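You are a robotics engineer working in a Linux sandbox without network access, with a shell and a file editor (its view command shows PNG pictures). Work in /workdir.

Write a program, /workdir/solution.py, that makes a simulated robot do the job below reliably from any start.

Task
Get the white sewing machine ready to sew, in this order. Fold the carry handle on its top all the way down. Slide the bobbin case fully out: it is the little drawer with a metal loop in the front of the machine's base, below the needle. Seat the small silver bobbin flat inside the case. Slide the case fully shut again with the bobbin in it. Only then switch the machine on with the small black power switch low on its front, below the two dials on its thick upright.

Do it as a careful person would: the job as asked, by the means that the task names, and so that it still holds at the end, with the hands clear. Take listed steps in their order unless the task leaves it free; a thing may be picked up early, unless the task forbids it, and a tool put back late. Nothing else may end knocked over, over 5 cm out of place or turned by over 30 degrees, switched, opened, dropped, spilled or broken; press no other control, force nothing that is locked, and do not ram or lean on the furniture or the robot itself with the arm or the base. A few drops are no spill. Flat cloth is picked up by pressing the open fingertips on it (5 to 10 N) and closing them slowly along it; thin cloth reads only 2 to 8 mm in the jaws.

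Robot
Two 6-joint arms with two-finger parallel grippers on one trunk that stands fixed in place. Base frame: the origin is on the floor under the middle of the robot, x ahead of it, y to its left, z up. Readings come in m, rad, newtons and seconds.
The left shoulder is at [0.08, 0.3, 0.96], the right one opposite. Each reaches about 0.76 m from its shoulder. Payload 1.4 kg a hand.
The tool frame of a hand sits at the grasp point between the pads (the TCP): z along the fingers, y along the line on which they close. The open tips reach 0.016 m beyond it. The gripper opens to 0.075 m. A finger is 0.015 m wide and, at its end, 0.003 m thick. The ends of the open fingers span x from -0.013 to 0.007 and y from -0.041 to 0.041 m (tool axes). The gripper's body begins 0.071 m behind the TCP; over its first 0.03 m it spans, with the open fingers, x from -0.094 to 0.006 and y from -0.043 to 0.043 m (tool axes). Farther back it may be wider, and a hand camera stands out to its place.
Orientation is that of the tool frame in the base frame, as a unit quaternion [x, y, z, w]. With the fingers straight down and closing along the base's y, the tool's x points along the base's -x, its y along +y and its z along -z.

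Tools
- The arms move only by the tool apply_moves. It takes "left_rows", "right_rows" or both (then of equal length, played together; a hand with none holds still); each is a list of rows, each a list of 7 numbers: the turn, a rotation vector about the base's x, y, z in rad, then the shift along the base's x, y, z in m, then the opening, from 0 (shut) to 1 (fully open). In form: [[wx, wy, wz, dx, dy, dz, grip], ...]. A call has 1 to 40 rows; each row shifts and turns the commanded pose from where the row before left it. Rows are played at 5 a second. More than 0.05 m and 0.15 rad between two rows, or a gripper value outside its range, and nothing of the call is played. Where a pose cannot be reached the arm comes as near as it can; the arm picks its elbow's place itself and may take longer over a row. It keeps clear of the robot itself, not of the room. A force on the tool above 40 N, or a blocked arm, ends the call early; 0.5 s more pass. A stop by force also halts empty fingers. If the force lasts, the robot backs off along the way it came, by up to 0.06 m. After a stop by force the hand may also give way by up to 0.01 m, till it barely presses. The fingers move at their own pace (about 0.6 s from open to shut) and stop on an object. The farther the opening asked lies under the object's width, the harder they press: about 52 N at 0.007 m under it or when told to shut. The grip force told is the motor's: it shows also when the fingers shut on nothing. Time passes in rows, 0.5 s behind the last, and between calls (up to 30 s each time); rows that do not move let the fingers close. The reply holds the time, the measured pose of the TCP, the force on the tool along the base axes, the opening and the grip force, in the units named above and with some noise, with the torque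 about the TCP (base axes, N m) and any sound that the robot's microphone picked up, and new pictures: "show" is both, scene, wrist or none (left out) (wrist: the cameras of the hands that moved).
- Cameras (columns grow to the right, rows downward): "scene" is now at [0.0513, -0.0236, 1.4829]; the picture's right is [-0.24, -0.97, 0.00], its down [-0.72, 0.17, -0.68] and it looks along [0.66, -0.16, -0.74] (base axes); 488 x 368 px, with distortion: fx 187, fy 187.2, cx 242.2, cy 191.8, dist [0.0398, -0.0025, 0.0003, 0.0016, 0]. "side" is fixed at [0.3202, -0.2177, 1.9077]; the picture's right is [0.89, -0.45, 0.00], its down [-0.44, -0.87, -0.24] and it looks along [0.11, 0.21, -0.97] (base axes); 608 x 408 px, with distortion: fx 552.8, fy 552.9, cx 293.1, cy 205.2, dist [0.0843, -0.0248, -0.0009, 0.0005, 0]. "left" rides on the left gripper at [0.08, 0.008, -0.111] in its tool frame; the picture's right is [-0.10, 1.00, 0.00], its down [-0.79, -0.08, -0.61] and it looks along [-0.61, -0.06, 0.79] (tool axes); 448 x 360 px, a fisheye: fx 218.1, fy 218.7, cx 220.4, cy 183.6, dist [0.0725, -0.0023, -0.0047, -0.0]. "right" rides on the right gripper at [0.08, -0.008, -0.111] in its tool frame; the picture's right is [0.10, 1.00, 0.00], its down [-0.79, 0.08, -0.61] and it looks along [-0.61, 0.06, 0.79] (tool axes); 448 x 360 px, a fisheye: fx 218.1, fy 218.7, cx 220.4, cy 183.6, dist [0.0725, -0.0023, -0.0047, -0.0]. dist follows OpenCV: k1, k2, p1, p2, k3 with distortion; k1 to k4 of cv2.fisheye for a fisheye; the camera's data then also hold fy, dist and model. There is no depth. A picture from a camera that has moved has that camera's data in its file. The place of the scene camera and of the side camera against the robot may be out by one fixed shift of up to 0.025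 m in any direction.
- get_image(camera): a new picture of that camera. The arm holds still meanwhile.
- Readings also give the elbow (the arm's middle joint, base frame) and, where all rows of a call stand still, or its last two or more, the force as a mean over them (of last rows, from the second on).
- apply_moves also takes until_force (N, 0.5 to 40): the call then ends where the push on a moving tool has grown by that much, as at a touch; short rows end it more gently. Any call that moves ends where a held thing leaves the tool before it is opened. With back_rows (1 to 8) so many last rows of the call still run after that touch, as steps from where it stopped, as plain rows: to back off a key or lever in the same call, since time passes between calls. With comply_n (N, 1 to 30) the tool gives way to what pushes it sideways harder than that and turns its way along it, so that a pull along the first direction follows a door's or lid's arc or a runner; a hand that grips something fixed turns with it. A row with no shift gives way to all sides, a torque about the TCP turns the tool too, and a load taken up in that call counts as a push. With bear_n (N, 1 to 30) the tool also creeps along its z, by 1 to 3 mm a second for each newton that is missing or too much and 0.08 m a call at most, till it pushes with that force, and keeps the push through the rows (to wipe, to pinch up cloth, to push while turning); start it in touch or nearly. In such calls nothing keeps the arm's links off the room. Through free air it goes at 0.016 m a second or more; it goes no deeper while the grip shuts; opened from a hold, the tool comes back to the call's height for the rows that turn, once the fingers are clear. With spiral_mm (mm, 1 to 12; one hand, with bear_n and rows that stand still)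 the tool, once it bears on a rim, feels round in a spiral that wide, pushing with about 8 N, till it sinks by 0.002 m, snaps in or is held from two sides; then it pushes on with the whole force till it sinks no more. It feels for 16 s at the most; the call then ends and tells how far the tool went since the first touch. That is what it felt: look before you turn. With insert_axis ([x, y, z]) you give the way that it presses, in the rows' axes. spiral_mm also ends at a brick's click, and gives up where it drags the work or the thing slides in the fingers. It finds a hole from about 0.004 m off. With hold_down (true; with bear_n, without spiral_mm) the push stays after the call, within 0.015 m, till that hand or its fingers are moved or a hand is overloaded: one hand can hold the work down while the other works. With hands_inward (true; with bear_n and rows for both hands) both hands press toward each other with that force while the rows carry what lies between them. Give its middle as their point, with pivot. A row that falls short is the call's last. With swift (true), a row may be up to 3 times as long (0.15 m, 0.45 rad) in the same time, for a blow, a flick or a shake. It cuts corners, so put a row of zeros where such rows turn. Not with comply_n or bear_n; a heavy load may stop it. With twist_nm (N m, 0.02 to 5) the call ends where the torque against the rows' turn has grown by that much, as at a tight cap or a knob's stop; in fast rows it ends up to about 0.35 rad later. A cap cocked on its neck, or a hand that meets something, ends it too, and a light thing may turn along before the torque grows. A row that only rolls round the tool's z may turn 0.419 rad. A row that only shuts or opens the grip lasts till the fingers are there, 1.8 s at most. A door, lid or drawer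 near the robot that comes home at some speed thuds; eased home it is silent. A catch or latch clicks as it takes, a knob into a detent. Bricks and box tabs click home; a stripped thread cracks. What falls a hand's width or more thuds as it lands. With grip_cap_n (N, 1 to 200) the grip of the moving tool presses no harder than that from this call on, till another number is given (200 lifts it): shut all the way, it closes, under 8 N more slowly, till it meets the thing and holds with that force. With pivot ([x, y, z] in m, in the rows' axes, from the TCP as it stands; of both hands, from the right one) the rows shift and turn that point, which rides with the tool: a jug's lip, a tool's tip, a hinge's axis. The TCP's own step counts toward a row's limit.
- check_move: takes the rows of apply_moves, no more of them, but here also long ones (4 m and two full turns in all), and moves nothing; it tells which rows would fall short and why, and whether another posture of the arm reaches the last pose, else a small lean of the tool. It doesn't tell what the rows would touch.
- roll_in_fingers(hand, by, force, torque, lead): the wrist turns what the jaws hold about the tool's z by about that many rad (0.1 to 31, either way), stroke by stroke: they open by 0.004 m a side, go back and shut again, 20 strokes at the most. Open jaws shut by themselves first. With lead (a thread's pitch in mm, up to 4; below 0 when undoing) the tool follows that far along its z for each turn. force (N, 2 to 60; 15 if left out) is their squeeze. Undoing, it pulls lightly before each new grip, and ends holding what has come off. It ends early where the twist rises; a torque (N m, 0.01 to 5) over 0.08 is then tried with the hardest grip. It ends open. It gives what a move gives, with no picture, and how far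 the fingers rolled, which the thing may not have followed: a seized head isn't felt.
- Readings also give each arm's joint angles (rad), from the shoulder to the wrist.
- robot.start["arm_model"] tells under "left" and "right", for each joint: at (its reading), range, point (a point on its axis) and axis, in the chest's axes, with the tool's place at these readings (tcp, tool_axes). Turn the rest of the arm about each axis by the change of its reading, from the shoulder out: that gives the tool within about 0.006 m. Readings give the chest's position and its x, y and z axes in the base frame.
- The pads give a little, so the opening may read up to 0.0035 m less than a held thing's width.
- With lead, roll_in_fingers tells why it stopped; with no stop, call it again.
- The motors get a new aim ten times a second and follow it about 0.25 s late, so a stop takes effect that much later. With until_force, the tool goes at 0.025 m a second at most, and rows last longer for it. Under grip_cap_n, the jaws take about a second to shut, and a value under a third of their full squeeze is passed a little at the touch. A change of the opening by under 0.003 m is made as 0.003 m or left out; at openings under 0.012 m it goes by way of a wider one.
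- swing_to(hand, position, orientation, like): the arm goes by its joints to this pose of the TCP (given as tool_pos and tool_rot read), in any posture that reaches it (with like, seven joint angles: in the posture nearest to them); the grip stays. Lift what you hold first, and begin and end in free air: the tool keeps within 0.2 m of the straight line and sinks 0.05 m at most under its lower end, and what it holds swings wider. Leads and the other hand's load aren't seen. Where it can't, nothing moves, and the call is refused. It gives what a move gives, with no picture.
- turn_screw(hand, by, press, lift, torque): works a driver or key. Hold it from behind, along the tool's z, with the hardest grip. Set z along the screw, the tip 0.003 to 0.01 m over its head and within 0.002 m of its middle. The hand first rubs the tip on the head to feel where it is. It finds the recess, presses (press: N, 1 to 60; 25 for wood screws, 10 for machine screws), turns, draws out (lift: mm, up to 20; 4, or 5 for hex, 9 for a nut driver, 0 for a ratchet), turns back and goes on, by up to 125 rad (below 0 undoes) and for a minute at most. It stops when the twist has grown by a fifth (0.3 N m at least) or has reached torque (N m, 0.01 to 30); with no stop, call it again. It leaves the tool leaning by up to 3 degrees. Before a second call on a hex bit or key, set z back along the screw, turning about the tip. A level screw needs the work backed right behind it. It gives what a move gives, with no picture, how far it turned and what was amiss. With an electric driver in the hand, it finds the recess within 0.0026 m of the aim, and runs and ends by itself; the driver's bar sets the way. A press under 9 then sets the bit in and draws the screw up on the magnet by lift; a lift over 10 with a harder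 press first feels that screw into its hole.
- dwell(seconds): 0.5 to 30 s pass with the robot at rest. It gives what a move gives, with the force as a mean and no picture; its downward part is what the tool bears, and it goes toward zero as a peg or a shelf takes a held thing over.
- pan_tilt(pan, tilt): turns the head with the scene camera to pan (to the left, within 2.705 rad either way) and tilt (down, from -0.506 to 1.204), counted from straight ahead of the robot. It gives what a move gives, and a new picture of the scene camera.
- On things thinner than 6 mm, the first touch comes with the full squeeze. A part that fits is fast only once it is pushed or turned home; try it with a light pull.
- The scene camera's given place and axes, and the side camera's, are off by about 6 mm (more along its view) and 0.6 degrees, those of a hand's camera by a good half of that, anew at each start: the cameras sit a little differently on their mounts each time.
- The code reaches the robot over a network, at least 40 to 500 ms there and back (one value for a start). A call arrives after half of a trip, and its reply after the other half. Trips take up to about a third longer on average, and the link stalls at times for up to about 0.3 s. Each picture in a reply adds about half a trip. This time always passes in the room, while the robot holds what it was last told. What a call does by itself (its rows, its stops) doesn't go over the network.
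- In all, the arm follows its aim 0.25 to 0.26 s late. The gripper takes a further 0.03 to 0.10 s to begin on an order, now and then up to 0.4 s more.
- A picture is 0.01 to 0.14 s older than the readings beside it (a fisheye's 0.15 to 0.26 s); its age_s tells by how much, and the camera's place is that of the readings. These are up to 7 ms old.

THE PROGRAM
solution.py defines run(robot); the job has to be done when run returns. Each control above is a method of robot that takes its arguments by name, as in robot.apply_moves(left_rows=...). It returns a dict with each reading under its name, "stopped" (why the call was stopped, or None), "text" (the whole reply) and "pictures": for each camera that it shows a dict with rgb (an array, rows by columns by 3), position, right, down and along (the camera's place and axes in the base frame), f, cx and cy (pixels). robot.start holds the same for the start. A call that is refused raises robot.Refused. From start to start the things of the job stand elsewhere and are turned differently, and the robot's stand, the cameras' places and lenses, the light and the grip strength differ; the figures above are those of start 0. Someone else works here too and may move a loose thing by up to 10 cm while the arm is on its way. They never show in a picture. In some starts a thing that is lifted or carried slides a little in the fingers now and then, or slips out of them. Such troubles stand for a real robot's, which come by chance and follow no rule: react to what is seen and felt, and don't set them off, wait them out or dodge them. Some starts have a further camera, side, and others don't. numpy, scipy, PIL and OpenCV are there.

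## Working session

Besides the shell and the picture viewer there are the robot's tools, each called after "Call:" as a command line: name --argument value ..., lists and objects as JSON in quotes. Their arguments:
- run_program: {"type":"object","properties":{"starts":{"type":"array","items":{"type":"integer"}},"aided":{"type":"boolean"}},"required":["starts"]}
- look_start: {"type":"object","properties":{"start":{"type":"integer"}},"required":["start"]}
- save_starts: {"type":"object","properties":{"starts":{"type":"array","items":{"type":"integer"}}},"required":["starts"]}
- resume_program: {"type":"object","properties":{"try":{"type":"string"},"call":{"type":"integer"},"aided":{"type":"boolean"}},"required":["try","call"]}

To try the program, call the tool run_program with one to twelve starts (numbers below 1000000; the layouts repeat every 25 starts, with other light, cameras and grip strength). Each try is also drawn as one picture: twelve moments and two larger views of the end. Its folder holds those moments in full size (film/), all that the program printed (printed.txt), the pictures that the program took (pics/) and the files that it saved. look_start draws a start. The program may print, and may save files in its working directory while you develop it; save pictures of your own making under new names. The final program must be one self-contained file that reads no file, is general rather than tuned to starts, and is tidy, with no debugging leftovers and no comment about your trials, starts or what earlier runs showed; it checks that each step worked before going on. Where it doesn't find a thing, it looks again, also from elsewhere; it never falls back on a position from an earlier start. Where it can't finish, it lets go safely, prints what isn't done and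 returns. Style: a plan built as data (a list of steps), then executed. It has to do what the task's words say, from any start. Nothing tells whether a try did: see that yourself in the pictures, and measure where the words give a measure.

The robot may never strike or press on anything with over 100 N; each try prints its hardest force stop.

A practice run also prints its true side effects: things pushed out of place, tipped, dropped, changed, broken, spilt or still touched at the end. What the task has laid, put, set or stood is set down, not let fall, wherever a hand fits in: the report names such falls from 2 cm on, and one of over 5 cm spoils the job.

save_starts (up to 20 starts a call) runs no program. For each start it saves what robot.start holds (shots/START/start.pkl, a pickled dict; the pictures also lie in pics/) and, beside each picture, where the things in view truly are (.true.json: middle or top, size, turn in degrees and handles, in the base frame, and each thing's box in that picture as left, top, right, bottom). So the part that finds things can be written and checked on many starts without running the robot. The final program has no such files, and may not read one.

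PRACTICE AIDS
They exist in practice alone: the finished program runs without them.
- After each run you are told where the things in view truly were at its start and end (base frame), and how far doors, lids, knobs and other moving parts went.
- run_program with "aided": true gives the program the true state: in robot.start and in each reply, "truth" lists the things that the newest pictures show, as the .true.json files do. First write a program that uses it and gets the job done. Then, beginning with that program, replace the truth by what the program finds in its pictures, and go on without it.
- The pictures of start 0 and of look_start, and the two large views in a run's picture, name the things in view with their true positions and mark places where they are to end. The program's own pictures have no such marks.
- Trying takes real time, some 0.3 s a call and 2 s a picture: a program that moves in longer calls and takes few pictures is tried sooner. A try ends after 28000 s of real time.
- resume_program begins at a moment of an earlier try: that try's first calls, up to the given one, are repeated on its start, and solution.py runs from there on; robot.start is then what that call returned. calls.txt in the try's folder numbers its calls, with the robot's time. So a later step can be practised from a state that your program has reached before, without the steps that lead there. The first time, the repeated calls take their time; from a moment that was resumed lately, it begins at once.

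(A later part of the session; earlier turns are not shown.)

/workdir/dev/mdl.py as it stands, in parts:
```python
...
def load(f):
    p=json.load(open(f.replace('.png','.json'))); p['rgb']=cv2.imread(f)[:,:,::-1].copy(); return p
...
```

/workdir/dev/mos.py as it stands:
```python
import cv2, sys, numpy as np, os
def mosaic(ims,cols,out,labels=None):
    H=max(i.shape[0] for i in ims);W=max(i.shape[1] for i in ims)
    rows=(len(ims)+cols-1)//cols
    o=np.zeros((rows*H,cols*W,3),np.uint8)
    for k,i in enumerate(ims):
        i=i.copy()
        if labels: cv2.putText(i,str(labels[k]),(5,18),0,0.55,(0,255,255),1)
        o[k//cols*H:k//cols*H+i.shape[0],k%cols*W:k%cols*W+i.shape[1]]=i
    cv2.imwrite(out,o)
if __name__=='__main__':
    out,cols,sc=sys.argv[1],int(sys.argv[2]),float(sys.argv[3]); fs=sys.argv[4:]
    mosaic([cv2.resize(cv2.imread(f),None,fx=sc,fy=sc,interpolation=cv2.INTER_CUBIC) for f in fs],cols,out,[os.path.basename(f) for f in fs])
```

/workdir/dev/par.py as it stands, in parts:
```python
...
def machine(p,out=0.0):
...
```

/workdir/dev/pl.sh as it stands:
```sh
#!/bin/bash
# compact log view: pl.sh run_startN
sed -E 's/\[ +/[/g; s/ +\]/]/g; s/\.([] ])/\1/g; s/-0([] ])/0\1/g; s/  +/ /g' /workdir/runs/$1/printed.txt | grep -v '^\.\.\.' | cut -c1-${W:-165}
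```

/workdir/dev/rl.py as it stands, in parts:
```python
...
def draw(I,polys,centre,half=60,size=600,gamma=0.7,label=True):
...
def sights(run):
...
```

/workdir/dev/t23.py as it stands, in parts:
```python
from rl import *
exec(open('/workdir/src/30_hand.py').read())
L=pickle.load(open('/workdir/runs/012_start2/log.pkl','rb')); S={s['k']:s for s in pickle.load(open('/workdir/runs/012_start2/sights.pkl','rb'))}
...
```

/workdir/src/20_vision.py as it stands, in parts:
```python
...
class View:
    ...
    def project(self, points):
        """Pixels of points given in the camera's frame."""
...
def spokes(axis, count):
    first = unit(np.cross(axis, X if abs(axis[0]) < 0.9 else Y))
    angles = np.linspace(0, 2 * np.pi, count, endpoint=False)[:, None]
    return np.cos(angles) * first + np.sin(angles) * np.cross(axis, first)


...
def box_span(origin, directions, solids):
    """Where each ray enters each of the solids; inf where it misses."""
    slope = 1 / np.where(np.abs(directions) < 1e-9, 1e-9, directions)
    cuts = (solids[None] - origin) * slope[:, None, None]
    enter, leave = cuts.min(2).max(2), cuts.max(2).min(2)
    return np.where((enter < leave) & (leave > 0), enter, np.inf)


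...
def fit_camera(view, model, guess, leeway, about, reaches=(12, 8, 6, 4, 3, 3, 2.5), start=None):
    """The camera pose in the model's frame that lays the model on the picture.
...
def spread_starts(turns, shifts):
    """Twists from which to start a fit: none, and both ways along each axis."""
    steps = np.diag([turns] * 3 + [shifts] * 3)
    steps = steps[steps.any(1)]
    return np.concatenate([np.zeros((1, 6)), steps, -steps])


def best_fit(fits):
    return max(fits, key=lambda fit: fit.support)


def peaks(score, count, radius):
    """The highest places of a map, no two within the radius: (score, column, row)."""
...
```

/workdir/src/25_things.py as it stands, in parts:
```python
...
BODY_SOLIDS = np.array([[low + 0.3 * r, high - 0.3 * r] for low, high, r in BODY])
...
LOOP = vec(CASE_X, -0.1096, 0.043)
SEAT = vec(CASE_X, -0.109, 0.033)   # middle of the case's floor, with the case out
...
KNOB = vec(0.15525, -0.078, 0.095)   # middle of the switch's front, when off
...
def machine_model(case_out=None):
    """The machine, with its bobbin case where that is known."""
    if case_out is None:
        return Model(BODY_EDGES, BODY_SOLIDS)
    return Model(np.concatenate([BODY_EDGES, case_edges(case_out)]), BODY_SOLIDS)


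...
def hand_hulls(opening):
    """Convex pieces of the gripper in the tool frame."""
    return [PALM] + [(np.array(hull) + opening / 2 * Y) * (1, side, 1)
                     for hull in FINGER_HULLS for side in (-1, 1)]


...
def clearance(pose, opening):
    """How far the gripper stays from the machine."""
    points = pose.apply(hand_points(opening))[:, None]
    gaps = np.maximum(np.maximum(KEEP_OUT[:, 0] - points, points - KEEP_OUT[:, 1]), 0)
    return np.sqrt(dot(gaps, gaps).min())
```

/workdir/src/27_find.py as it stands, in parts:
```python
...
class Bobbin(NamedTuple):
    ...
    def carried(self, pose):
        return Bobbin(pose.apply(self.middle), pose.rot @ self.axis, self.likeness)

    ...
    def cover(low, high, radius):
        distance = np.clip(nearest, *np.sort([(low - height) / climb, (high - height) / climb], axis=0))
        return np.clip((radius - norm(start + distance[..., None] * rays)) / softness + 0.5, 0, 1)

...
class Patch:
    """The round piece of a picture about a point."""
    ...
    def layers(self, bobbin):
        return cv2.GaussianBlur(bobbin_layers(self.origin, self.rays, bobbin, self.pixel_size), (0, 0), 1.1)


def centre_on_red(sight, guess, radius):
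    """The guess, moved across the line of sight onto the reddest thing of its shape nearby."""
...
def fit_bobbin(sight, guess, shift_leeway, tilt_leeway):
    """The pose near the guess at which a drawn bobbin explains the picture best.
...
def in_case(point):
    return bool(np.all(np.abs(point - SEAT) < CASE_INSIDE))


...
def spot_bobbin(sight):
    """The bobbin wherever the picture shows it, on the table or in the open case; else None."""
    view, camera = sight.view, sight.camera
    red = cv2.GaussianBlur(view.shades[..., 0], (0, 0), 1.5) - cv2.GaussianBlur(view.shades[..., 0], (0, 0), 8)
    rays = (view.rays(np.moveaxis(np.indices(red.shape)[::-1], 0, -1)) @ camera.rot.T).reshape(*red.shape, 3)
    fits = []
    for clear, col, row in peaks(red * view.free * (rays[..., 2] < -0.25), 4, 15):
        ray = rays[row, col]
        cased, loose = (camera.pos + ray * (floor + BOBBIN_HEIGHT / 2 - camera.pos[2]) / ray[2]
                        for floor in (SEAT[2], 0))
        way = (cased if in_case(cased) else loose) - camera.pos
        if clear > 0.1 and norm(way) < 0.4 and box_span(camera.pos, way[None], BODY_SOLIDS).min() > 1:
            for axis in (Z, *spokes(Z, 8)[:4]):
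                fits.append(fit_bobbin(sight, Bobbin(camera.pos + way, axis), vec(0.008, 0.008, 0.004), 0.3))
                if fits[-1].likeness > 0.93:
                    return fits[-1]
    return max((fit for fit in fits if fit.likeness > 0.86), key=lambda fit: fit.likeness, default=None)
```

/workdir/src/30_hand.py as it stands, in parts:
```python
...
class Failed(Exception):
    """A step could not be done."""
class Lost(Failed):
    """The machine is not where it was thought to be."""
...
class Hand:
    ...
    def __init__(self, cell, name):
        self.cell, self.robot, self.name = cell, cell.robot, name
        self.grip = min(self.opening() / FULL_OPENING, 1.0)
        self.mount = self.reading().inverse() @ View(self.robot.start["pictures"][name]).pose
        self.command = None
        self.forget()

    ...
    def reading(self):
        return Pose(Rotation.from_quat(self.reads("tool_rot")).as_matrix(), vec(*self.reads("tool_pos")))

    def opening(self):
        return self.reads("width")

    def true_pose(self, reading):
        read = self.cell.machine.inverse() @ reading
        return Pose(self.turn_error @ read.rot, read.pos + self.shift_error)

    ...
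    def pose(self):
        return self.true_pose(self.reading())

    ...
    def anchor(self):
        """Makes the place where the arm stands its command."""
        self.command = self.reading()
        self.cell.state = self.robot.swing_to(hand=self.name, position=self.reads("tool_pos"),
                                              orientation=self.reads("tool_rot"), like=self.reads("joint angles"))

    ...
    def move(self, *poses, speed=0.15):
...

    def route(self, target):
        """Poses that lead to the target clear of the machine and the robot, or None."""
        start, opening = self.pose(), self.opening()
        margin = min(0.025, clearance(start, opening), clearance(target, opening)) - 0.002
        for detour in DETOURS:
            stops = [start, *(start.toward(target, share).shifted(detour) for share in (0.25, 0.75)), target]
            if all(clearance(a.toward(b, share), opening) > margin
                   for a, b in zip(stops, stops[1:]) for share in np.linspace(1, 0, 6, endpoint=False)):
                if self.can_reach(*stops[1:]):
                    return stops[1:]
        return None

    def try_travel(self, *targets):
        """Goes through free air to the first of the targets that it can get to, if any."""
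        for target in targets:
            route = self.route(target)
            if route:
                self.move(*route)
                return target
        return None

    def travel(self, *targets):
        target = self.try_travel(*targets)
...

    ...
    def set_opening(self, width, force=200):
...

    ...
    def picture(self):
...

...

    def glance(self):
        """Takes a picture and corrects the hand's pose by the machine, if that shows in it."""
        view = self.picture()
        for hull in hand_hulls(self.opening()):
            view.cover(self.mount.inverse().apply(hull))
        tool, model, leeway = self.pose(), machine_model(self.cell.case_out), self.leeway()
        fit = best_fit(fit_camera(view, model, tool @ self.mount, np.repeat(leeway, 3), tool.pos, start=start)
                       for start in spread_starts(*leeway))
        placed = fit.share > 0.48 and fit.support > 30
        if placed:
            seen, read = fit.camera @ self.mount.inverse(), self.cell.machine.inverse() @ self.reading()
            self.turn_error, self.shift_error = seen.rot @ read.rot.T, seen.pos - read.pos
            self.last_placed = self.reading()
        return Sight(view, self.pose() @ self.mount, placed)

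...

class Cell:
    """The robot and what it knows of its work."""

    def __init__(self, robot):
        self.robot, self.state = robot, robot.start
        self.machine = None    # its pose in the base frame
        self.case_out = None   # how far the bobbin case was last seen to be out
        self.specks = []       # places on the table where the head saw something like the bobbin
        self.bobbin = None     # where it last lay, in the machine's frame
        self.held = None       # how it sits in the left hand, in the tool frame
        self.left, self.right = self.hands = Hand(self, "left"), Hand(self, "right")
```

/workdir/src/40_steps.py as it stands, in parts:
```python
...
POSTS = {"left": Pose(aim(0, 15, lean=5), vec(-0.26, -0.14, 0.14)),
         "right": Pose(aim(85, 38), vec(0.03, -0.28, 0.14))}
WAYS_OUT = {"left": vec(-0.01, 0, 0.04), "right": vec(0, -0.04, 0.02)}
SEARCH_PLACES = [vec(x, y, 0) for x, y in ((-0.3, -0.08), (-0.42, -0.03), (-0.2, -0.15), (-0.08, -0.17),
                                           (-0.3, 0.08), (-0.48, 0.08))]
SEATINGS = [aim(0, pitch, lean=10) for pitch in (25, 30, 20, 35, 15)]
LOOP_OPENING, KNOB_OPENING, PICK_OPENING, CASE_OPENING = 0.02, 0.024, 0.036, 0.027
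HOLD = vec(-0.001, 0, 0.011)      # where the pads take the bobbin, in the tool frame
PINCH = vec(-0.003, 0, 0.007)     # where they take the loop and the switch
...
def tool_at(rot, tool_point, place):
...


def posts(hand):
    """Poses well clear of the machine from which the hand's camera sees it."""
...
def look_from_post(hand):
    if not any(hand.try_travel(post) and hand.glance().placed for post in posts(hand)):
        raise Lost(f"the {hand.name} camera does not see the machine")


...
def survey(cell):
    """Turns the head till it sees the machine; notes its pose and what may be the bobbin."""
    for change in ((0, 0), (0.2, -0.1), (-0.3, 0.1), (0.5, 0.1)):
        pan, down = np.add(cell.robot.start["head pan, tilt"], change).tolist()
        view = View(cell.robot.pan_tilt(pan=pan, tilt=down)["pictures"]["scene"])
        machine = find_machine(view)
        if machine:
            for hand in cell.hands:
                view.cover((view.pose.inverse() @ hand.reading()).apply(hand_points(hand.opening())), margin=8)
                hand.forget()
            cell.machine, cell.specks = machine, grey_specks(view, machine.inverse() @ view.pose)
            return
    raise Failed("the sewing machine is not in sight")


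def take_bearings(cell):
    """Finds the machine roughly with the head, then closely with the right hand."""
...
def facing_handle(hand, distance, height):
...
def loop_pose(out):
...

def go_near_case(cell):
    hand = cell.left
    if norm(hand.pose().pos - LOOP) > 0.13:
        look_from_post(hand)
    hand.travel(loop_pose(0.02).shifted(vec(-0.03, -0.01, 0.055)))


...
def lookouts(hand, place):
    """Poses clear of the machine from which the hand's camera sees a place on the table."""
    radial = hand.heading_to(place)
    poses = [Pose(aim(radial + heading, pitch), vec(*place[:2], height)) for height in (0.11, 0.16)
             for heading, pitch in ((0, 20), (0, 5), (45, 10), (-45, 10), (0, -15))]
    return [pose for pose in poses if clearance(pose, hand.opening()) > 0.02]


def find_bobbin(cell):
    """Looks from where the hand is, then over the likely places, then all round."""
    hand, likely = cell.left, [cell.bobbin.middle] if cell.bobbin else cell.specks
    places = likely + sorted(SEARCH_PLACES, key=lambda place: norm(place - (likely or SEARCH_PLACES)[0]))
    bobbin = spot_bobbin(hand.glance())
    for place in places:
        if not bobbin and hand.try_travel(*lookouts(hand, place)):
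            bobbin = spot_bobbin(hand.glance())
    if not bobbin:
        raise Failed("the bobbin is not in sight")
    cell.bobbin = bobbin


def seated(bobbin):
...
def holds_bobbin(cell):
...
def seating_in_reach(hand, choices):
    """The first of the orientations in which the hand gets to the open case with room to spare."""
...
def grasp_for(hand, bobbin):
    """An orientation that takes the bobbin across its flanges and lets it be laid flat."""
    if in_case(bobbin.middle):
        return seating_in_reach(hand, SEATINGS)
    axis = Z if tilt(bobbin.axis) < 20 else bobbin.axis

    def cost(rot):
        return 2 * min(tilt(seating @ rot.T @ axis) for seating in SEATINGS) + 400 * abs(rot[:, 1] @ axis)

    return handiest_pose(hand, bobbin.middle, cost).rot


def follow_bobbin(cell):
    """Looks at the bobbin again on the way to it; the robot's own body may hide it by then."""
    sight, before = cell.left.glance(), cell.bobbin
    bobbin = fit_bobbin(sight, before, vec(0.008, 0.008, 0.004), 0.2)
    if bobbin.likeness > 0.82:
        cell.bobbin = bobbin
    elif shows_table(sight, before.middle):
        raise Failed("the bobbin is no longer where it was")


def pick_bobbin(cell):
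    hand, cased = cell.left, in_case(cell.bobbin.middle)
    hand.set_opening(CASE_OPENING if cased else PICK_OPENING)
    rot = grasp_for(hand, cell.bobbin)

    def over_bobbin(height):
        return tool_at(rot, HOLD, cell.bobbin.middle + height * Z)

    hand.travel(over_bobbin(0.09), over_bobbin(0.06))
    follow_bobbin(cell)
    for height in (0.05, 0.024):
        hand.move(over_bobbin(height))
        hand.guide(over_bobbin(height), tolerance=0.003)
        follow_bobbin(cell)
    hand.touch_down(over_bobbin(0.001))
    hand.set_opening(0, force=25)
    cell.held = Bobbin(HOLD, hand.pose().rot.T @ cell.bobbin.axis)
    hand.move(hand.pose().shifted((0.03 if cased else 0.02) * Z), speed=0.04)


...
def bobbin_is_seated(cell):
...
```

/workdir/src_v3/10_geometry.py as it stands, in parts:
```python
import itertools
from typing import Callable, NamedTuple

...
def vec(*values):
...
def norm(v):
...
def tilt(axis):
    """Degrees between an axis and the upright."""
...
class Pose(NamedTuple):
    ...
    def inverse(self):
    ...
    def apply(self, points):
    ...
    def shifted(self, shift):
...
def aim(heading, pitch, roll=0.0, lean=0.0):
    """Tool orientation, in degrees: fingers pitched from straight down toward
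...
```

```bash
cd /workdir && W=170 dev/pl.sh 020_start107 | sed -n '/INJECT drop/,$p' | sed 's/| H85.0//; s/P0.0 //' | uniq -c | cut -c5- | head -90
```

```text
  1 INJECT drop 1
  1 149 open l at[-136.3 -114.3 76.1] F[-0.5 0.1 1.3] w0.0352  C0.052 B[-129 -95 39]180 M[0.58, -0.028]-45.0
  1 150 open l at[-136.4 -114.4 76] F[-0.6 0.1 1.3] w0.0  C0.052 B[-129 -95 39]180 M[0.58, -0.028]-45.0
  1 Trouble with 'seat the bobbin in the case': left the tool.
  1 156 look 0.69 247 d[-0.2 0.5 -0.5][0 0.1 -0.1] now[-148.3 -114.2 107.1]
  1  spot None  C0.052 B[-129 -95 39]180 M[0.58, -0.028]-45.0
  1 158 travel l at[-305.5 -49.8 109] miss[-0.6 -0.7 -1][0.1 0 -0.2] F[-0.5 0 1.6] w0.0  C0.052 B[-129 -95 39]180 M[0.58, -0.028]-45.0
  1 159 look 0.94 89 d[-0.8 2.1 3.2][-0.3 0.7 -0.2] now[-306.4 -47.8 112.2]
  1  spot [-133.4 -94.5 39.8] tilt 85 like 0.86  C0.052 B[-129 -95 39]180 M[0.58, -0.028]-45.0
  1 160 open l at[-306.8 -47.2 112.4] F[-0.3 -0.2 1.4] w0.0269  C0.052 B[-129 -95 39]180 M[0.58, -0.028]-45.0
  1 163 travel l at[-203.3 -87.2 130.9] miss[-64.3 8.9 -8.3][0.2 12.5 5.9] F[8.9 0.1 0.7] w0.0272  C0.052 B[-129 -95 39]180 M[0.61, -0.075]-37.0
  1 164 look 0.04 11 d[0 0 0][0 0 0] now[-203.3 -87.2 130.9] UNPLACED
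  1  fit [-139.4 -91.9 38.7] tilt 88 like 0.00 from [-133.4 -94.5 39.8]  C0.052 B[-129 -95 39]180 M[0.61, -0.075]-37.0
  1 165 guide l at[-195.2 -85.6 121.5] miss[-56.3 10.5 22.3][2.2 9.3 6.4] F[11.8 1.7 -13.3] w0.0272  C0.052 B[-129 -95 39]180 M[0.613, -0.077]-37.0
  1 166 look 0.05 13 d[0 0 0][0 0 0] now[-195.2 -85.6 121.5] UNPLACED
  1  fit [-148.8 -90.3 37] tilt 81 like 0.00 from [-133.4 -94.5 39.8]  C0.052 B[-128 -95 39]180 M[0.614, -0.078]-37.0
  1 167 guide l at[-180.1 -87.4 98.8] miss[-41.2 8.7 25.6][2.7 6.6 5.3] F[11.2 2 -15.7] w0.0272  C0.052 B[-129 -94 39]180 M[0.621, -0.083]-36.0
  1 168 look 0.04 7 d[0 0 0][0 0 0] now[-180.1 -87.4 98.8] UNPLACED
  1  fit [-147.3 -96.8 38.4] tilt 74 like 0.00 from [-133.4 -94.5 39.8]  C0.052 B[-129 -94 39]180 M[0.621, -0.083]-36.0
  1  STOPPED stopped in row 2 (left hand): the force on the tool passed its limit at 40 N (the readings are from after the stop); the commanded pose is now the measured one
  1 Trouble with 'seat the bobbin in the case': the left hand was stopped: stopped in row 2 (left hand): the force on the tool passed its limit at 40 N (the readings are from
  1 176 look 0.13 29 d[0 0 0][0 0 0] now[-180.9 -93.7 114.9] UNPLACED
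  1  spot None  C0.052 B[-128 -94 39]180 M[0.633, -0.095]-35.0
  1 176 travel l at[-180.9 -93.7 114.9] F[-0.9 -0.4 3.5] w0.0269  C0.052 B[-128 -94 39]180 M[0.633, -0.095]-35.0
  1 178 travel l at[-199.6 -149 106.1] miss[0.4 1 -3.9][0.1 0.7 0.2] F[0 -0.2 0.2] w0.0269  C0.052 B[-128 -94 39]180 M[0.633, -0.095]-35.0
  1 179 look 0.10 21 d[0 0 0][0 0 0] now[-199.6 -149 106.1] UNPLACED
  1  spot None  C0.052 B[-128 -94 39]180 M[0.633, -0.095]-35.0
  1 181 travel l at[-81.6 -168.3 113.8] miss[-1.6 1.7 3.8][0 -0.5 0.2] F[-0.7 -0.1 1.7] w0.0269  C0.052 B[-128 -94 39]180 M[0.633, -0.095]-35.0
  1 182 look 0.08 21 d[0 0 0][0 0 0] now[-81.6 -168.3 113.8] UNPLACED
  1  spot [-1.4 -118.1 3.9] tilt 77 like 0.87  C0.052 B[-128 -94 39]180 M[0.633, -0.095]-35.0
  1 183 open l at[-81.4 -168.4 114.3] F[-0.2 -0.2 0.6] w0.0358  C0.052 B[-128 -94 39]180 M[0.633, -0.095]-35.0
  7  short the arm can't take that pose from this 
  1 Trouble with 'seat the bobbin in the case': the hand cannot get at that place on the table.
  1 193 look 0.08 21 d[0 0 0][0 0 0] now[-81.3 -167.9 113.6] UNPLACED
  1  spot [0.6 -116.9 3.9] tilt 79 like 0.87  C0.052 B[-128 -94 39]180 M[0.633, -0.095]-35.0
  1 194 open l at[-81.3 -167.9 113.6] F[-0.2 0 0.3] w0.0358  C0.052 B[-128 -94 39]180 M[0.633, -0.095]-35.0
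  7  short the arm can't take that pose from this 
  1 Trouble with 'seat the bobbin in the case': the hand cannot get at that place on the table.
  1 204 look 0.08 20 d[0 0 0][0 0 0] now[-81.2 -167.4 113.6] UNPLACED
  1  spot [0.5 -116 4.1] tilt 78 like 0.88  C0.052 B[-128 -94 39]180 M[0.633, -0.095]-35.0
  1 205 open l at[-81.2 -167.4 113.6] F[0 -0.1 -0.1] w0.0358  C0.052 B[-128 -94 39]180 M[0.633, -0.095]-35.0
  5  short the arm can't take that pose from this 
  1 Trouble with 'seat the bobbin in the case': the hand cannot get at that place on the table.
  1 213 look 0.08 20 d[0 0 0][0 0 0] now[-81.2 -167.3 113.6] UNPLACED
  1  spot [12 -116 8.7] tilt 4 like 0.87  C0.052 B[-128 -94 39]180 M[0.633, -0.095]-35.0
  1 214 open l at[-81.2 -167.3 113.6] F[0 0 0] w0.0358  C0.052 B[-128 -94 39]180 M[0.633, -0.095]-35.0
  5  short the arm can't take that pose from this 
  1 Trouble with 'seat the bobbin in the case': the hand cannot get at that place on the table.
  1 222 look 0.08 20 d[0 0 0][0 0 0] now[-81.1 -167.4 113.6] UNPLACED
  1  spot None  C0.052 B[-128 -94 39]180 M[0.633, -0.095]-35.0
  1 222 travel l at[-81.1 -167.4 113.6] F[0 0 -0.1] w0.0358  C0.052 B[-128 -94 39]180 M[0.633, -0.095]-35.0
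  1 224 travel l at[-81.1 -168.6 113.3] miss[-1.1 1.4 3.3][-0.1 -0.4 0.1] F[-0.5 -0.1 1.2] w0.0358  C0.052 B[-128 -94 39]180 M[0.633, -0.095]-35.0
  1 225 look 0.08 20 d[0 0 0][0 0 0] now[-81.1 -168.6 113.3] UNPLACED
  1  spot None  C0.052 B[-128 -94 39]180 M[0.633, -0.095]-35.0
  1 227 travel l at[-199.9 -151.2 107.5] miss[0.1 -1.2 -2.5][0 0.8 -0.2] F[0.6 0.1 -1.1] w0.0358  C0.052 B[-128 -94 39]180 M[0.633, -0.095]-35.0
  1 228 look 0.08 22 d[0 0 0][0 0 0] now[-199.9 -151.2 107.5] UNPLACED
  1  spot None  C0.052 B[-128 -94 39]180 M[0.633, -0.095]-35.0
  1 230 travel l at[-303.3 -82.2 107.7] miss[-3.3 -2.2 -2.3][0.2 0.3 -0.1] F[-0.7 0.2 3.4] w0.0358  C0.052 B[-128 -94 39]180 M[0.633, -0.095]-35.0
  1 231 look 0.26 17 d[0 0 0][0 0 0] now[-303.3 -82.2 107.7] UNPLACED
  1  spot None  C0.052 B[-128 -94 39]180 M[0.633, -0.095]-35.0
  1 233 travel l at[-300.6 77.3 110.5] miss[-0.6 -2.7 0.5][0.2 -0.4 -0.5] F[-0.8 -0.2 2.4] w0.0358  C0.052 B[-128 -94 39]180 M[0.633, -0.095]-35.0
  1 234 look 0.35 55 d[0 0 0][0 0 0] now[-300.6 77.3 110.5] UNPLACED
  1  spot None  C0.052 B[-128 -94 39]180 M[0.633, -0.095]-35.0
  1 236 travel l at[-416.1 -28 109.7] miss[3.9 2 -0.3][0.1 -0.1 0.1] F[-0.5 -0.1 -0.4] w0.0358  C0.052 B[-128 -94 39]180 M[0.633, -0.095]-35.0
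  1 237 look 0.23 12 d[0 0 0][0 0 0] now[-416.1 -28 109.7] UNPLACED
  1  spot None  C0.052 B[-128 -94 39]180 M[0.633, -0.095]-35.0
  1 239 travel l at[-481.2 75.9 108.3] miss[-1.2 -4.1 -1.7][-0.5 0.2 -0.4] F[-0.2 0 2.3] w0.0358  C0.052 B[-128 -94 39]180 M[0.633, -0.095]-35.0
  1 240 look 0.33 25 d[0 0 0][0 0 0] now[-481.2 75.9 108.3] UNPLACED
  1  spot None  C0.052 B[-128 -94 39]180 M[0.633, -0.095]-35.0
  1 Trouble with 'seat the bobbin in the case': the bobbin is not in sight.
  1 243 look 0.30 23 d[0 0 0][0 0 0] now[-480.9 75.7 108.3] UNPLACED
  1  spot None  C0.052 B[-128 -94 39]180 M[0.633, -0.095]-35.0
  1 243 travel l at[-480.9 75.7 108.3] F[-0.1 0 0] w0.0358  C0.052 B[-128 -94 39]180 M[0.633, -0.095]-35.0
  1  short the arm would meet the robot's body; sh
  1 246 travel l at[-78.4 -171.4 114.6] miss[1.6 -1.4 4.6][0.3 -0.5 0] F[0.5 0 -1.8] w0.0358  C0.052 B[-128 -94 39]180 M[0.633, -0.095]-35.0
  1 247 look 0.10 25 d[0 0 0][0 0 0] now[-78.4 -171.4 114.6] UNPLACED
  1  spot None  C0.052 B[-128 -94 39]180 M[0.633, -0.095]-35.0
  1 249 travel l at[-200.8 -149.9 105.1] miss[-0.8 0.1 -4.9][0.1 0.6 0.1] F[-0.5 0.1 1.8] w0.0358  C0.052 B[-128 -94 39]180 M[0.633, -0.095]-35.0
  1 250 look 0.10 23 d[0 0 0][0 0 0] now[-200.8 -149.9 105.1] UNPLACED
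  1  spot [36 -127.9 7.5] tilt 82 like 0.87  C0.052 B[-128 -94 39]180 M[0.633, -0.095]-35.0
  1 251 open l at[-201 -150 104.9] F[-0.6 0.1 2] w0.0358  C0.052 B[-128 -94 39]180 M[0.633, -0.095]-35.0
  2  short joint 4 at its end (1 is at the shoulde
  1  short the arm can't take that pose from this 
  1  short joint 4 at its end (1 is at the shoulde
  5  short the arm can't take that pose from this 
  1  short joint 4 at its end (1 is at the shoulde
  4  short the arm can't take that pose from this 
  1  short joint 4 at its end (1 is at the shoulde
  1  short the arm can't take that pose from this 
  1  short joint 4 at its end (1 is at the shoulde
```

```bash
cd /workdir/dev && cat > t36.py <<'EOF'
from rl import *
ims=[]
for run in ('020_start103','020_start121'):
    L=pickle.load(open(f'/workdir/runs/{run}/log.pkl','rb'))
    P=[r['pictures']['scene'] for t,r in L[1:] if t[0]=='pan_tilt']
    ims+= [P[1]['rgb'][:,:,::-1]]
S={s['k']:s for s in sights('020_start107')}
for k in (156,159):
    ims.append(draw(S[k],[],S[k]['bobbin'],half=70,size=368))
h=368
ims=[cv2.resize(i,(int(i.shape[1]*h/i.shape[0]),h)) for i in ims]
top=np.hstack(ims[:2]); bot=np.hstack(ims[2:]); bot=cv2.copyMakeBorder(bot,0,0,0,top.shape[1]-bot.shape[1],0)
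cv2.imwrite('a.png',np.vstack([top,bot]))
EOF
python3 t36.py
```

```text
(no output)
```

View /workdir/dev/a.png

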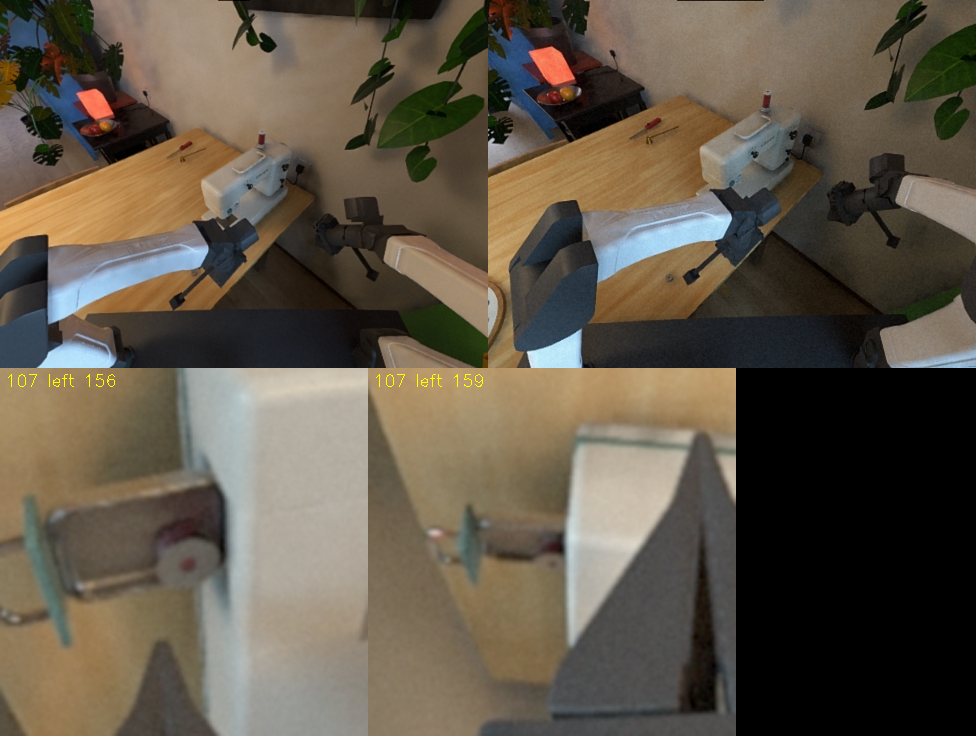

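```bash
cd /workdir/dev && cat > t37.py <<'EOF'
from rl import *
from collections import namedtuple
Sight=namedtuple('Sight','view camera placed')
S={s['k']:s for s in sights('020_start107')}
s=S[156]; sight=Sight(s['view'],s['camera'],True); view,camera=s['view'],s['camera']
print(s['bobbin'],view.project(camera.inverse().apply(s['bobbin'])))
red = cv2.GaussianBlur(view.shades[..., 0], (0, 0), 1.5) - cv2.GaussianBlur(view.shades[..., 0], (0, 0), 8)
rays = (view.rays(np.moveaxis(np.indices(red.shape)[::-1], 0, -1)) @ camera.rot.T).reshape(*red.shape, 3)
print(peaks(red * view.free * (rays[..., 2] < -0.25), 4, 15))
import mdl
for ax in (Z,*spokes(Z,8)[:4]):
    b=fit_bobbin(sight,Bobbin(s['bobbin'],ax),vec(.008,.008,.004),.3); print(b.middle*1000,tilt(b.axis),b.likeness)
b=Bobbin(s['bobbin'],Z); st=centre_on_red(sight,b,0.004); p=Patch(sight,st.middle,0.018)
basis=np.c_[p.layers(st)[p.used],np.ones(p.used.sum())]; c=np.linalg.lstsq(basis,p.shades[p.used],rcond=None)[0]; print(c.round(2), 1-(p.shades[p.used]-basis@c)[:,0].var()/p.shades[p.used][:,0].var())
im=np.hstack([np.clip(p.shades[...,0]*300+60,0,255),np.clip(p.shades[...,1]*300+60,0,255),p.layers(st)@(60,255,200,100)]).astype(np.uint8)
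cv2.imwrite('a.png',cv2.resize(im,None,fx=5,fy=5,interpolation=cv2.INTER_NEAREST))
# statistics of the share of glances that should show much of the machine
tot=[]
for d in sorted(glob.glob('/workdir/runs/01[4-7]*')):
    for q in pickle.load(open(d+'/sights.pkl','rb')):
        if q['share']>0: tot.append((q['support']/q['share'],q['share']))
tot=np.array(tot)
for lo,hi in((0,30),(30,60),(60,100),(100,150),(150,999)):
    m=(tot[:,0]>=lo)&(tot[:,0]<hi); print(lo,hi,m.sum(),np.sort(tot[m,1])[:8].round(2))
EOF
python3 t37.py
```

```text
[-0.1287 -0.0948  0.039 ] [228.6369 124.1142]
[(0.3069044351577759, 229, 115), (0.22356130182743073, 72, 126), (0.20238392055034637, 92, 119), (0.19323603808879852, 118, 110)]
[-130.5858  -94.6185   40.4297] 2.8856427517977523 0.8254958115324735
[-141.7258  -93.74     35.7674] 88.38632683872495 0.0
[-142.733   -89.9853   37.8896] 58.89522884065345 0.0
[-142.9743  -91.2462   37.9924] 69.41450222365917 0.0
[-145.2784  -95.9224   35.954 ] 89.56307518951917 0.0
[[-0.04 -0.02  0.16]
 [ 0.46 -0.08 -0.42]
 [ 0.47 -0.2  -0.87]
 [ 0.19 -0.04 -0.68]
 [ 0.04  0.12  4.08]] 0.606554514713476
0 30 31 [0.72 0.75 0.76 0.77 0.78 0.8  0.81 0.81]
30 60 48 [0.7  0.77 0.79 0.81 0.81 0.82 0.82 0.83]
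60 100 32 [0.78 0.82 0.83 0.84 0.84 0.85 0.85 0.85]
100 150 47 [0.6  0.61 0.61 0.62 0.62 0.63 0.63 0.63]
150 999 1387 [0.59 0.6  0.61 0.62 0.62 0.62 0.62 0.63]
```

View /workdir/dev/a.png

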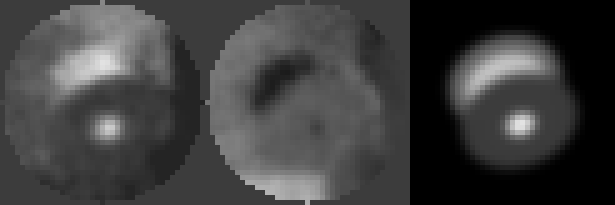

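```bash
cd /workdir && python3 - <<'EOF'
def sub(f,a,b):
    s=open(f).read(); assert s.count(a)==1,(f,a,s.count(a)); open(f,'w').write(s.replace(a,b))
S='src/40_steps.py'; H='src/30_hand.py'; F='src/27_find.py'; G='src/10_geometry.py'
sub(G,'import itertools\n','import contextlib\nimport itertools\n')
sub(H,'''        margin = min(0.025, clearance(start, opening), clearance(target, opening)) - 0.002
''','''        if clearance(target, opening) < 0.006:
            return None
        margin = min(0.025, clearance(start, opening), clearance(target, opening)) - 0.002
''')
sub(H,'''                self.move(*route)
                return target
''','''                self.move(*route)
                if norm(self.pose().pos - target.pos) > 0.03:
                    raise Failed(f"the {self.name} hand is held up on its way")
                return target
''')
s=open(H).read(); a=s.index('    def glance(self):'); b=s.index('class Cell:')
s=s[:a]+'''    def fit_machine(self):
        view = self.picture()
        for hull in hand_hulls(self.opening()):
            view.cover(self.mount.inverse().apply(hull))
        tool, model, leeway = self.pose(), machine_model(self.cell.case_out), self.leeway()
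        return view, best_fit(fit_camera(view, model, tool @ self.mount, np.repeat(leeway, 3), tool.pos, start=start)
                              for start in spread_starts(*leeway))

    def glance(self):
        """Takes a picture and corrects the hand's pose by the machine, if enough of that is in view."""
        for _ in range(2):
            view, fit = self.fit_machine()
            placed = fit.share > 0.48 and fit.support > 30
            if placed:
                seen, read = fit.camera @ self.mount.inverse(), self.cell.machine.inverse() @ self.reading()
                self.turn_error, self.shift_error = seen.rot @ read.rot.T, seen.pos - read.pos
                self.last_placed = self.reading()
            if placed or fit.support <= 100 * fit.share:
                return Sight(view, self.pose() @ self.mount, placed)
        raise Lost(f"the {self.name} camera does not see the machine where it should be")

    def look(self):
        sight = self.glance()
        if not sight.placed:
            raise Lost(f"the {self.name} camera sees too little of the machine")
        return sight


'''+s[b:]
open(H,'w').write(s)
sub(H,'''        self.command = None
''','''        self.home, self.command = self.reading(), None
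''')
sub(S,'''    if not any(hand.try_travel(post) and hand.glance().placed for post in posts(hand)):
        raise Lost(f"the {hand.name} camera does not see the machine")
''','''    for post in posts(hand):
        with contextlib.suppress(Lost):
            if hand.try_travel(post):
                return hand.look()
    raise Lost(f"the {hand.name} camera does not find the machine")
''')
sub(S,'''    for hand in cell.hands:
        hand.try_travel(*posts(hand))
    take_bearings(cell)
''','''    """Takes both hands out of the head's view and starts over with the bearings."""
    for hand in cell.hands:
        hand.try_travel(*posts(hand))
        hand.try_travel(hand.true_pose(hand.home))
    take_bearings(cell)
    look_from_post(cell.left)
''')
sub(S,'''def go_near_case(cell):
    hand = cell.left
    if norm(hand.pose().pos - LOOP) > 0.13:
        look_from_post(hand)
    hand.travel(loop_pose(0.02).shifted(vec(-0.03, -0.01, 0.055)))
''','''def over_case():
    return loop_pose(0.02).shifted(vec(-0.03, -0.01, 0.055))


def go_near_case(cell):
    hand = cell.left
    if norm(hand.pose().pos - LOOP) > 0.13:
        look_from_post(hand)
    hand.travel(over_case())
''')
sub(S,'''camera sees a place on the table."""
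''','''camera sees a place on the table or in the case."""
    if in_case(place):
        return [over_case().shifted(0.025 * X + 0.01 * Y), over_case()]
''')
sub(S,'''SEARCH_PLACES = [vec(x, y, 0) for x, y in ((-0.3, -0.08), (-0.42, -0.03), (-0.2, -0.15), (-0.08, -0.17),
                                           (-0.3, 0.08), (-0.48, 0.08))]''','''SEARCH_PLACES = [vec(x, y, 0) for x, y in ((-0.3, -0.08), (-0.42, -0.03), (-0.2, -0.15), (-0.08, -0.17),
                                           (-0.3, 0.08), (-0.48, 0.08))] + [SEAT]''')
sub(S,'''    if in_case(bobbin.middle):
        return seating_in_reach(hand, SEATINGS)
''','''    if in_case(bobbin.middle):
        if bobbin.middle[1] > SEAT[1] + 0.006:
            raise Failed("the bobbin stands too deep in the case for the fingers")
        return seating_in_reach(hand, SEATINGS)
''')
sub(S,'''    hand.travel(over_bobbin(0.09), over_bobbin(0.06))
    follow_bobbin(cell)
    for height in (0.05, 0.024):
''','''    if cased:
        hand.travel(over_bobbin(0.03).shifted(-0.045 * X - 0.01 * Y))
    else:
        hand.travel(over_bobbin(0.09), over_bobbin(0.06))
    follow_bobbin(cell)
    for height in (0.024,) if cased else (0.05, 0.024):
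''')
sub(S,'''        find_bobbin(cell)
        if seated(cell.bobbin):
            return
        pick_bobbin(cell)
''','''        hand.set_opening(CASE_OPENING)
        find_bobbin(cell)
        if in_case(cell.bobbin.middle) and bobbin_is_seated(cell):
            return
        pick_bobbin(cell)
''')
sub(S,'''    if bobbin.likeness > 0.82:
''','''    if bobbin.likeness > (0.7 if in_case(bobbin.middle) else 0.82):
''')
sub(S,'''    for hand in cell.hands:
        if hand.command is None:
            continue
        hand.anchor()
        hand.last_placed = None
        if not holds_bobbin(cell):
            cell.held = None
''','''    for hand in cell.hands:
        if hand.command is None:
            continue
        hand.anchor()
        hand.last_placed = None
        if cell.held and not holds_bobbin(cell):
            cell.bobbin, cell.held = cell.held.carried(cell.left.pose()), None
''')
sub(F,'''        way = (cased if in_case(cased) else loose) - camera.pos
        if clear > 0.1 and norm(way) < 0.4 and box_span(camera.pos, way[None], BODY_SOLIDS).min() > 1:
''','''        way, farthest = (cased - camera.pos, 0.27) if in_case(cased) else (loose - camera.pos, 0.4)
        if clear > 0.1 and norm(way) < farthest and box_span(camera.pos, way[None], BODY_SOLIDS).min() > 1:
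''')
sub(F,'''    return max((fit for fit in fits if fit.likeness > 0.86), key=lambda fit: fit.likeness, default=None)''','''    return max((fit for fit in fits if fit.likeness > (0.7 if in_case(fit.middle) else 0.86)),
               key=lambda fit: fit.likeness, default=None)''')
EOF
cd dev && cat > t38.py <<'EOF'
from mdl import *
for f in ('30_hand','40_steps'): exec(open(f'/workdir/src/{f}.py').read())
def c(n,p,w): print(f'{n:22s}{clearance(p,w)*1000:.0f}',(p.pos*1000).round())
for h in('left','right'):
    for s in (0.0, 0.04 * Z, 0.03 * X - 0.03 * Y): c('post '+h,POSTS[h].shifted(s),0.075)
for w in (0.02,0.027,0.036): c(f'over_case {w}',over_case(),w); c('over_case2',over_case().shifted(0.025 * X + 0.01 * Y),w)
for rot in SEATINGS[::2]:
    p=tool_at(rot,HOLD,SEAT+0.007*Z)
    for s in((-0.065,-0.022,-0.012),(-0.055,-0.015,0),(-0.05,-0.01,0.022),(-0.04,-0.005,0.04)): c(f'by_seat',p.shifted(vec(*s)),0.02)
    for dx in(-.01,.01): c('cased',tool_at(rot,HOLD,SEAT+vec(dx,0.006,0.04)).shifted(-0.045*X-0.01*Y),0.027)
for h,p in((65,55),(80,60),(55,65)): c('read sw',Pose(aim(h,p,-85),vec(0.125,-0.135,0.13)),0.024)
c('clear',tool_at(aim(70,80,-90),PINCH,KNOB).shifted(-0.04*Y),0.024)
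class Hd:
    def __init__(s,h): s.h=h
    def heading_to(s,p): return s.h
for hd in(62,75,90):
    print(hd,[round(clearance(facing_handle(Hd(hd),d,z),0)*1000) for d,z in((.21,-.03),(.16,0),(.17,-.005),(.24,0))])
EOF
python3 t38.py
```

```text
post left             16 [-260. -140.  140.]
post left             16 [-260. -140.  180.]
post left             43 [-230. -170.  140.]
post right            157 [  30. -280.  140.]
post right            161 [  30. -280.  180.]
post right            185 [  60. -310.  140.]
over_case 0.02        30 [-171. -141.  102.]
over_case2            28 [-146. -131.  102.]
over_case 0.027       29 [-171. -141.  102.]
over_case2            27 [-146. -131.  102.]
over_case 0.036       28 [-171. -141.  102.]
over_case2            26 [-146. -131.  102.]
by_seat               28 [-206. -133.   37.]
by_seat               21 [-196. -126.   49.]
by_seat               20 [-191. -121.   71.]
by_seat               16 [-181. -116.   89.]
cased                 10 [-196. -115.   82.]
cased                 10 [-176. -115.   82.]
by_seat               25 [-205. -133.   38.]
by_seat               20 [-195. -126.   50.]
by_seat               20 [-190. -121.   72.]
by_seat               16 [-180. -116.   90.]
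cased                 11 [-195. -115.   83.]
cased                 11 [-175. -115.   83.]
by_seat               22 [-204. -133.   38.]
by_seat               18 [-194. -126.   50.]
by_seat               20 [-189. -121.   72.]
by_seat               16 [-179. -116.   90.]
cased                 11 [-194. -115.   83.]
cased                 11 [-174. -115.   83.]
read sw               28 [ 125. -135.  130.]
read sw               27 [ 125. -135.  130.]
read sw               30 [ 125. -135.  130.]
clear                 28 [ 156. -126.   96.]
62 [101, 76, 81, 140]
75 [114, 88, 91, 152]
90 [130, 93, 101, 166]
```

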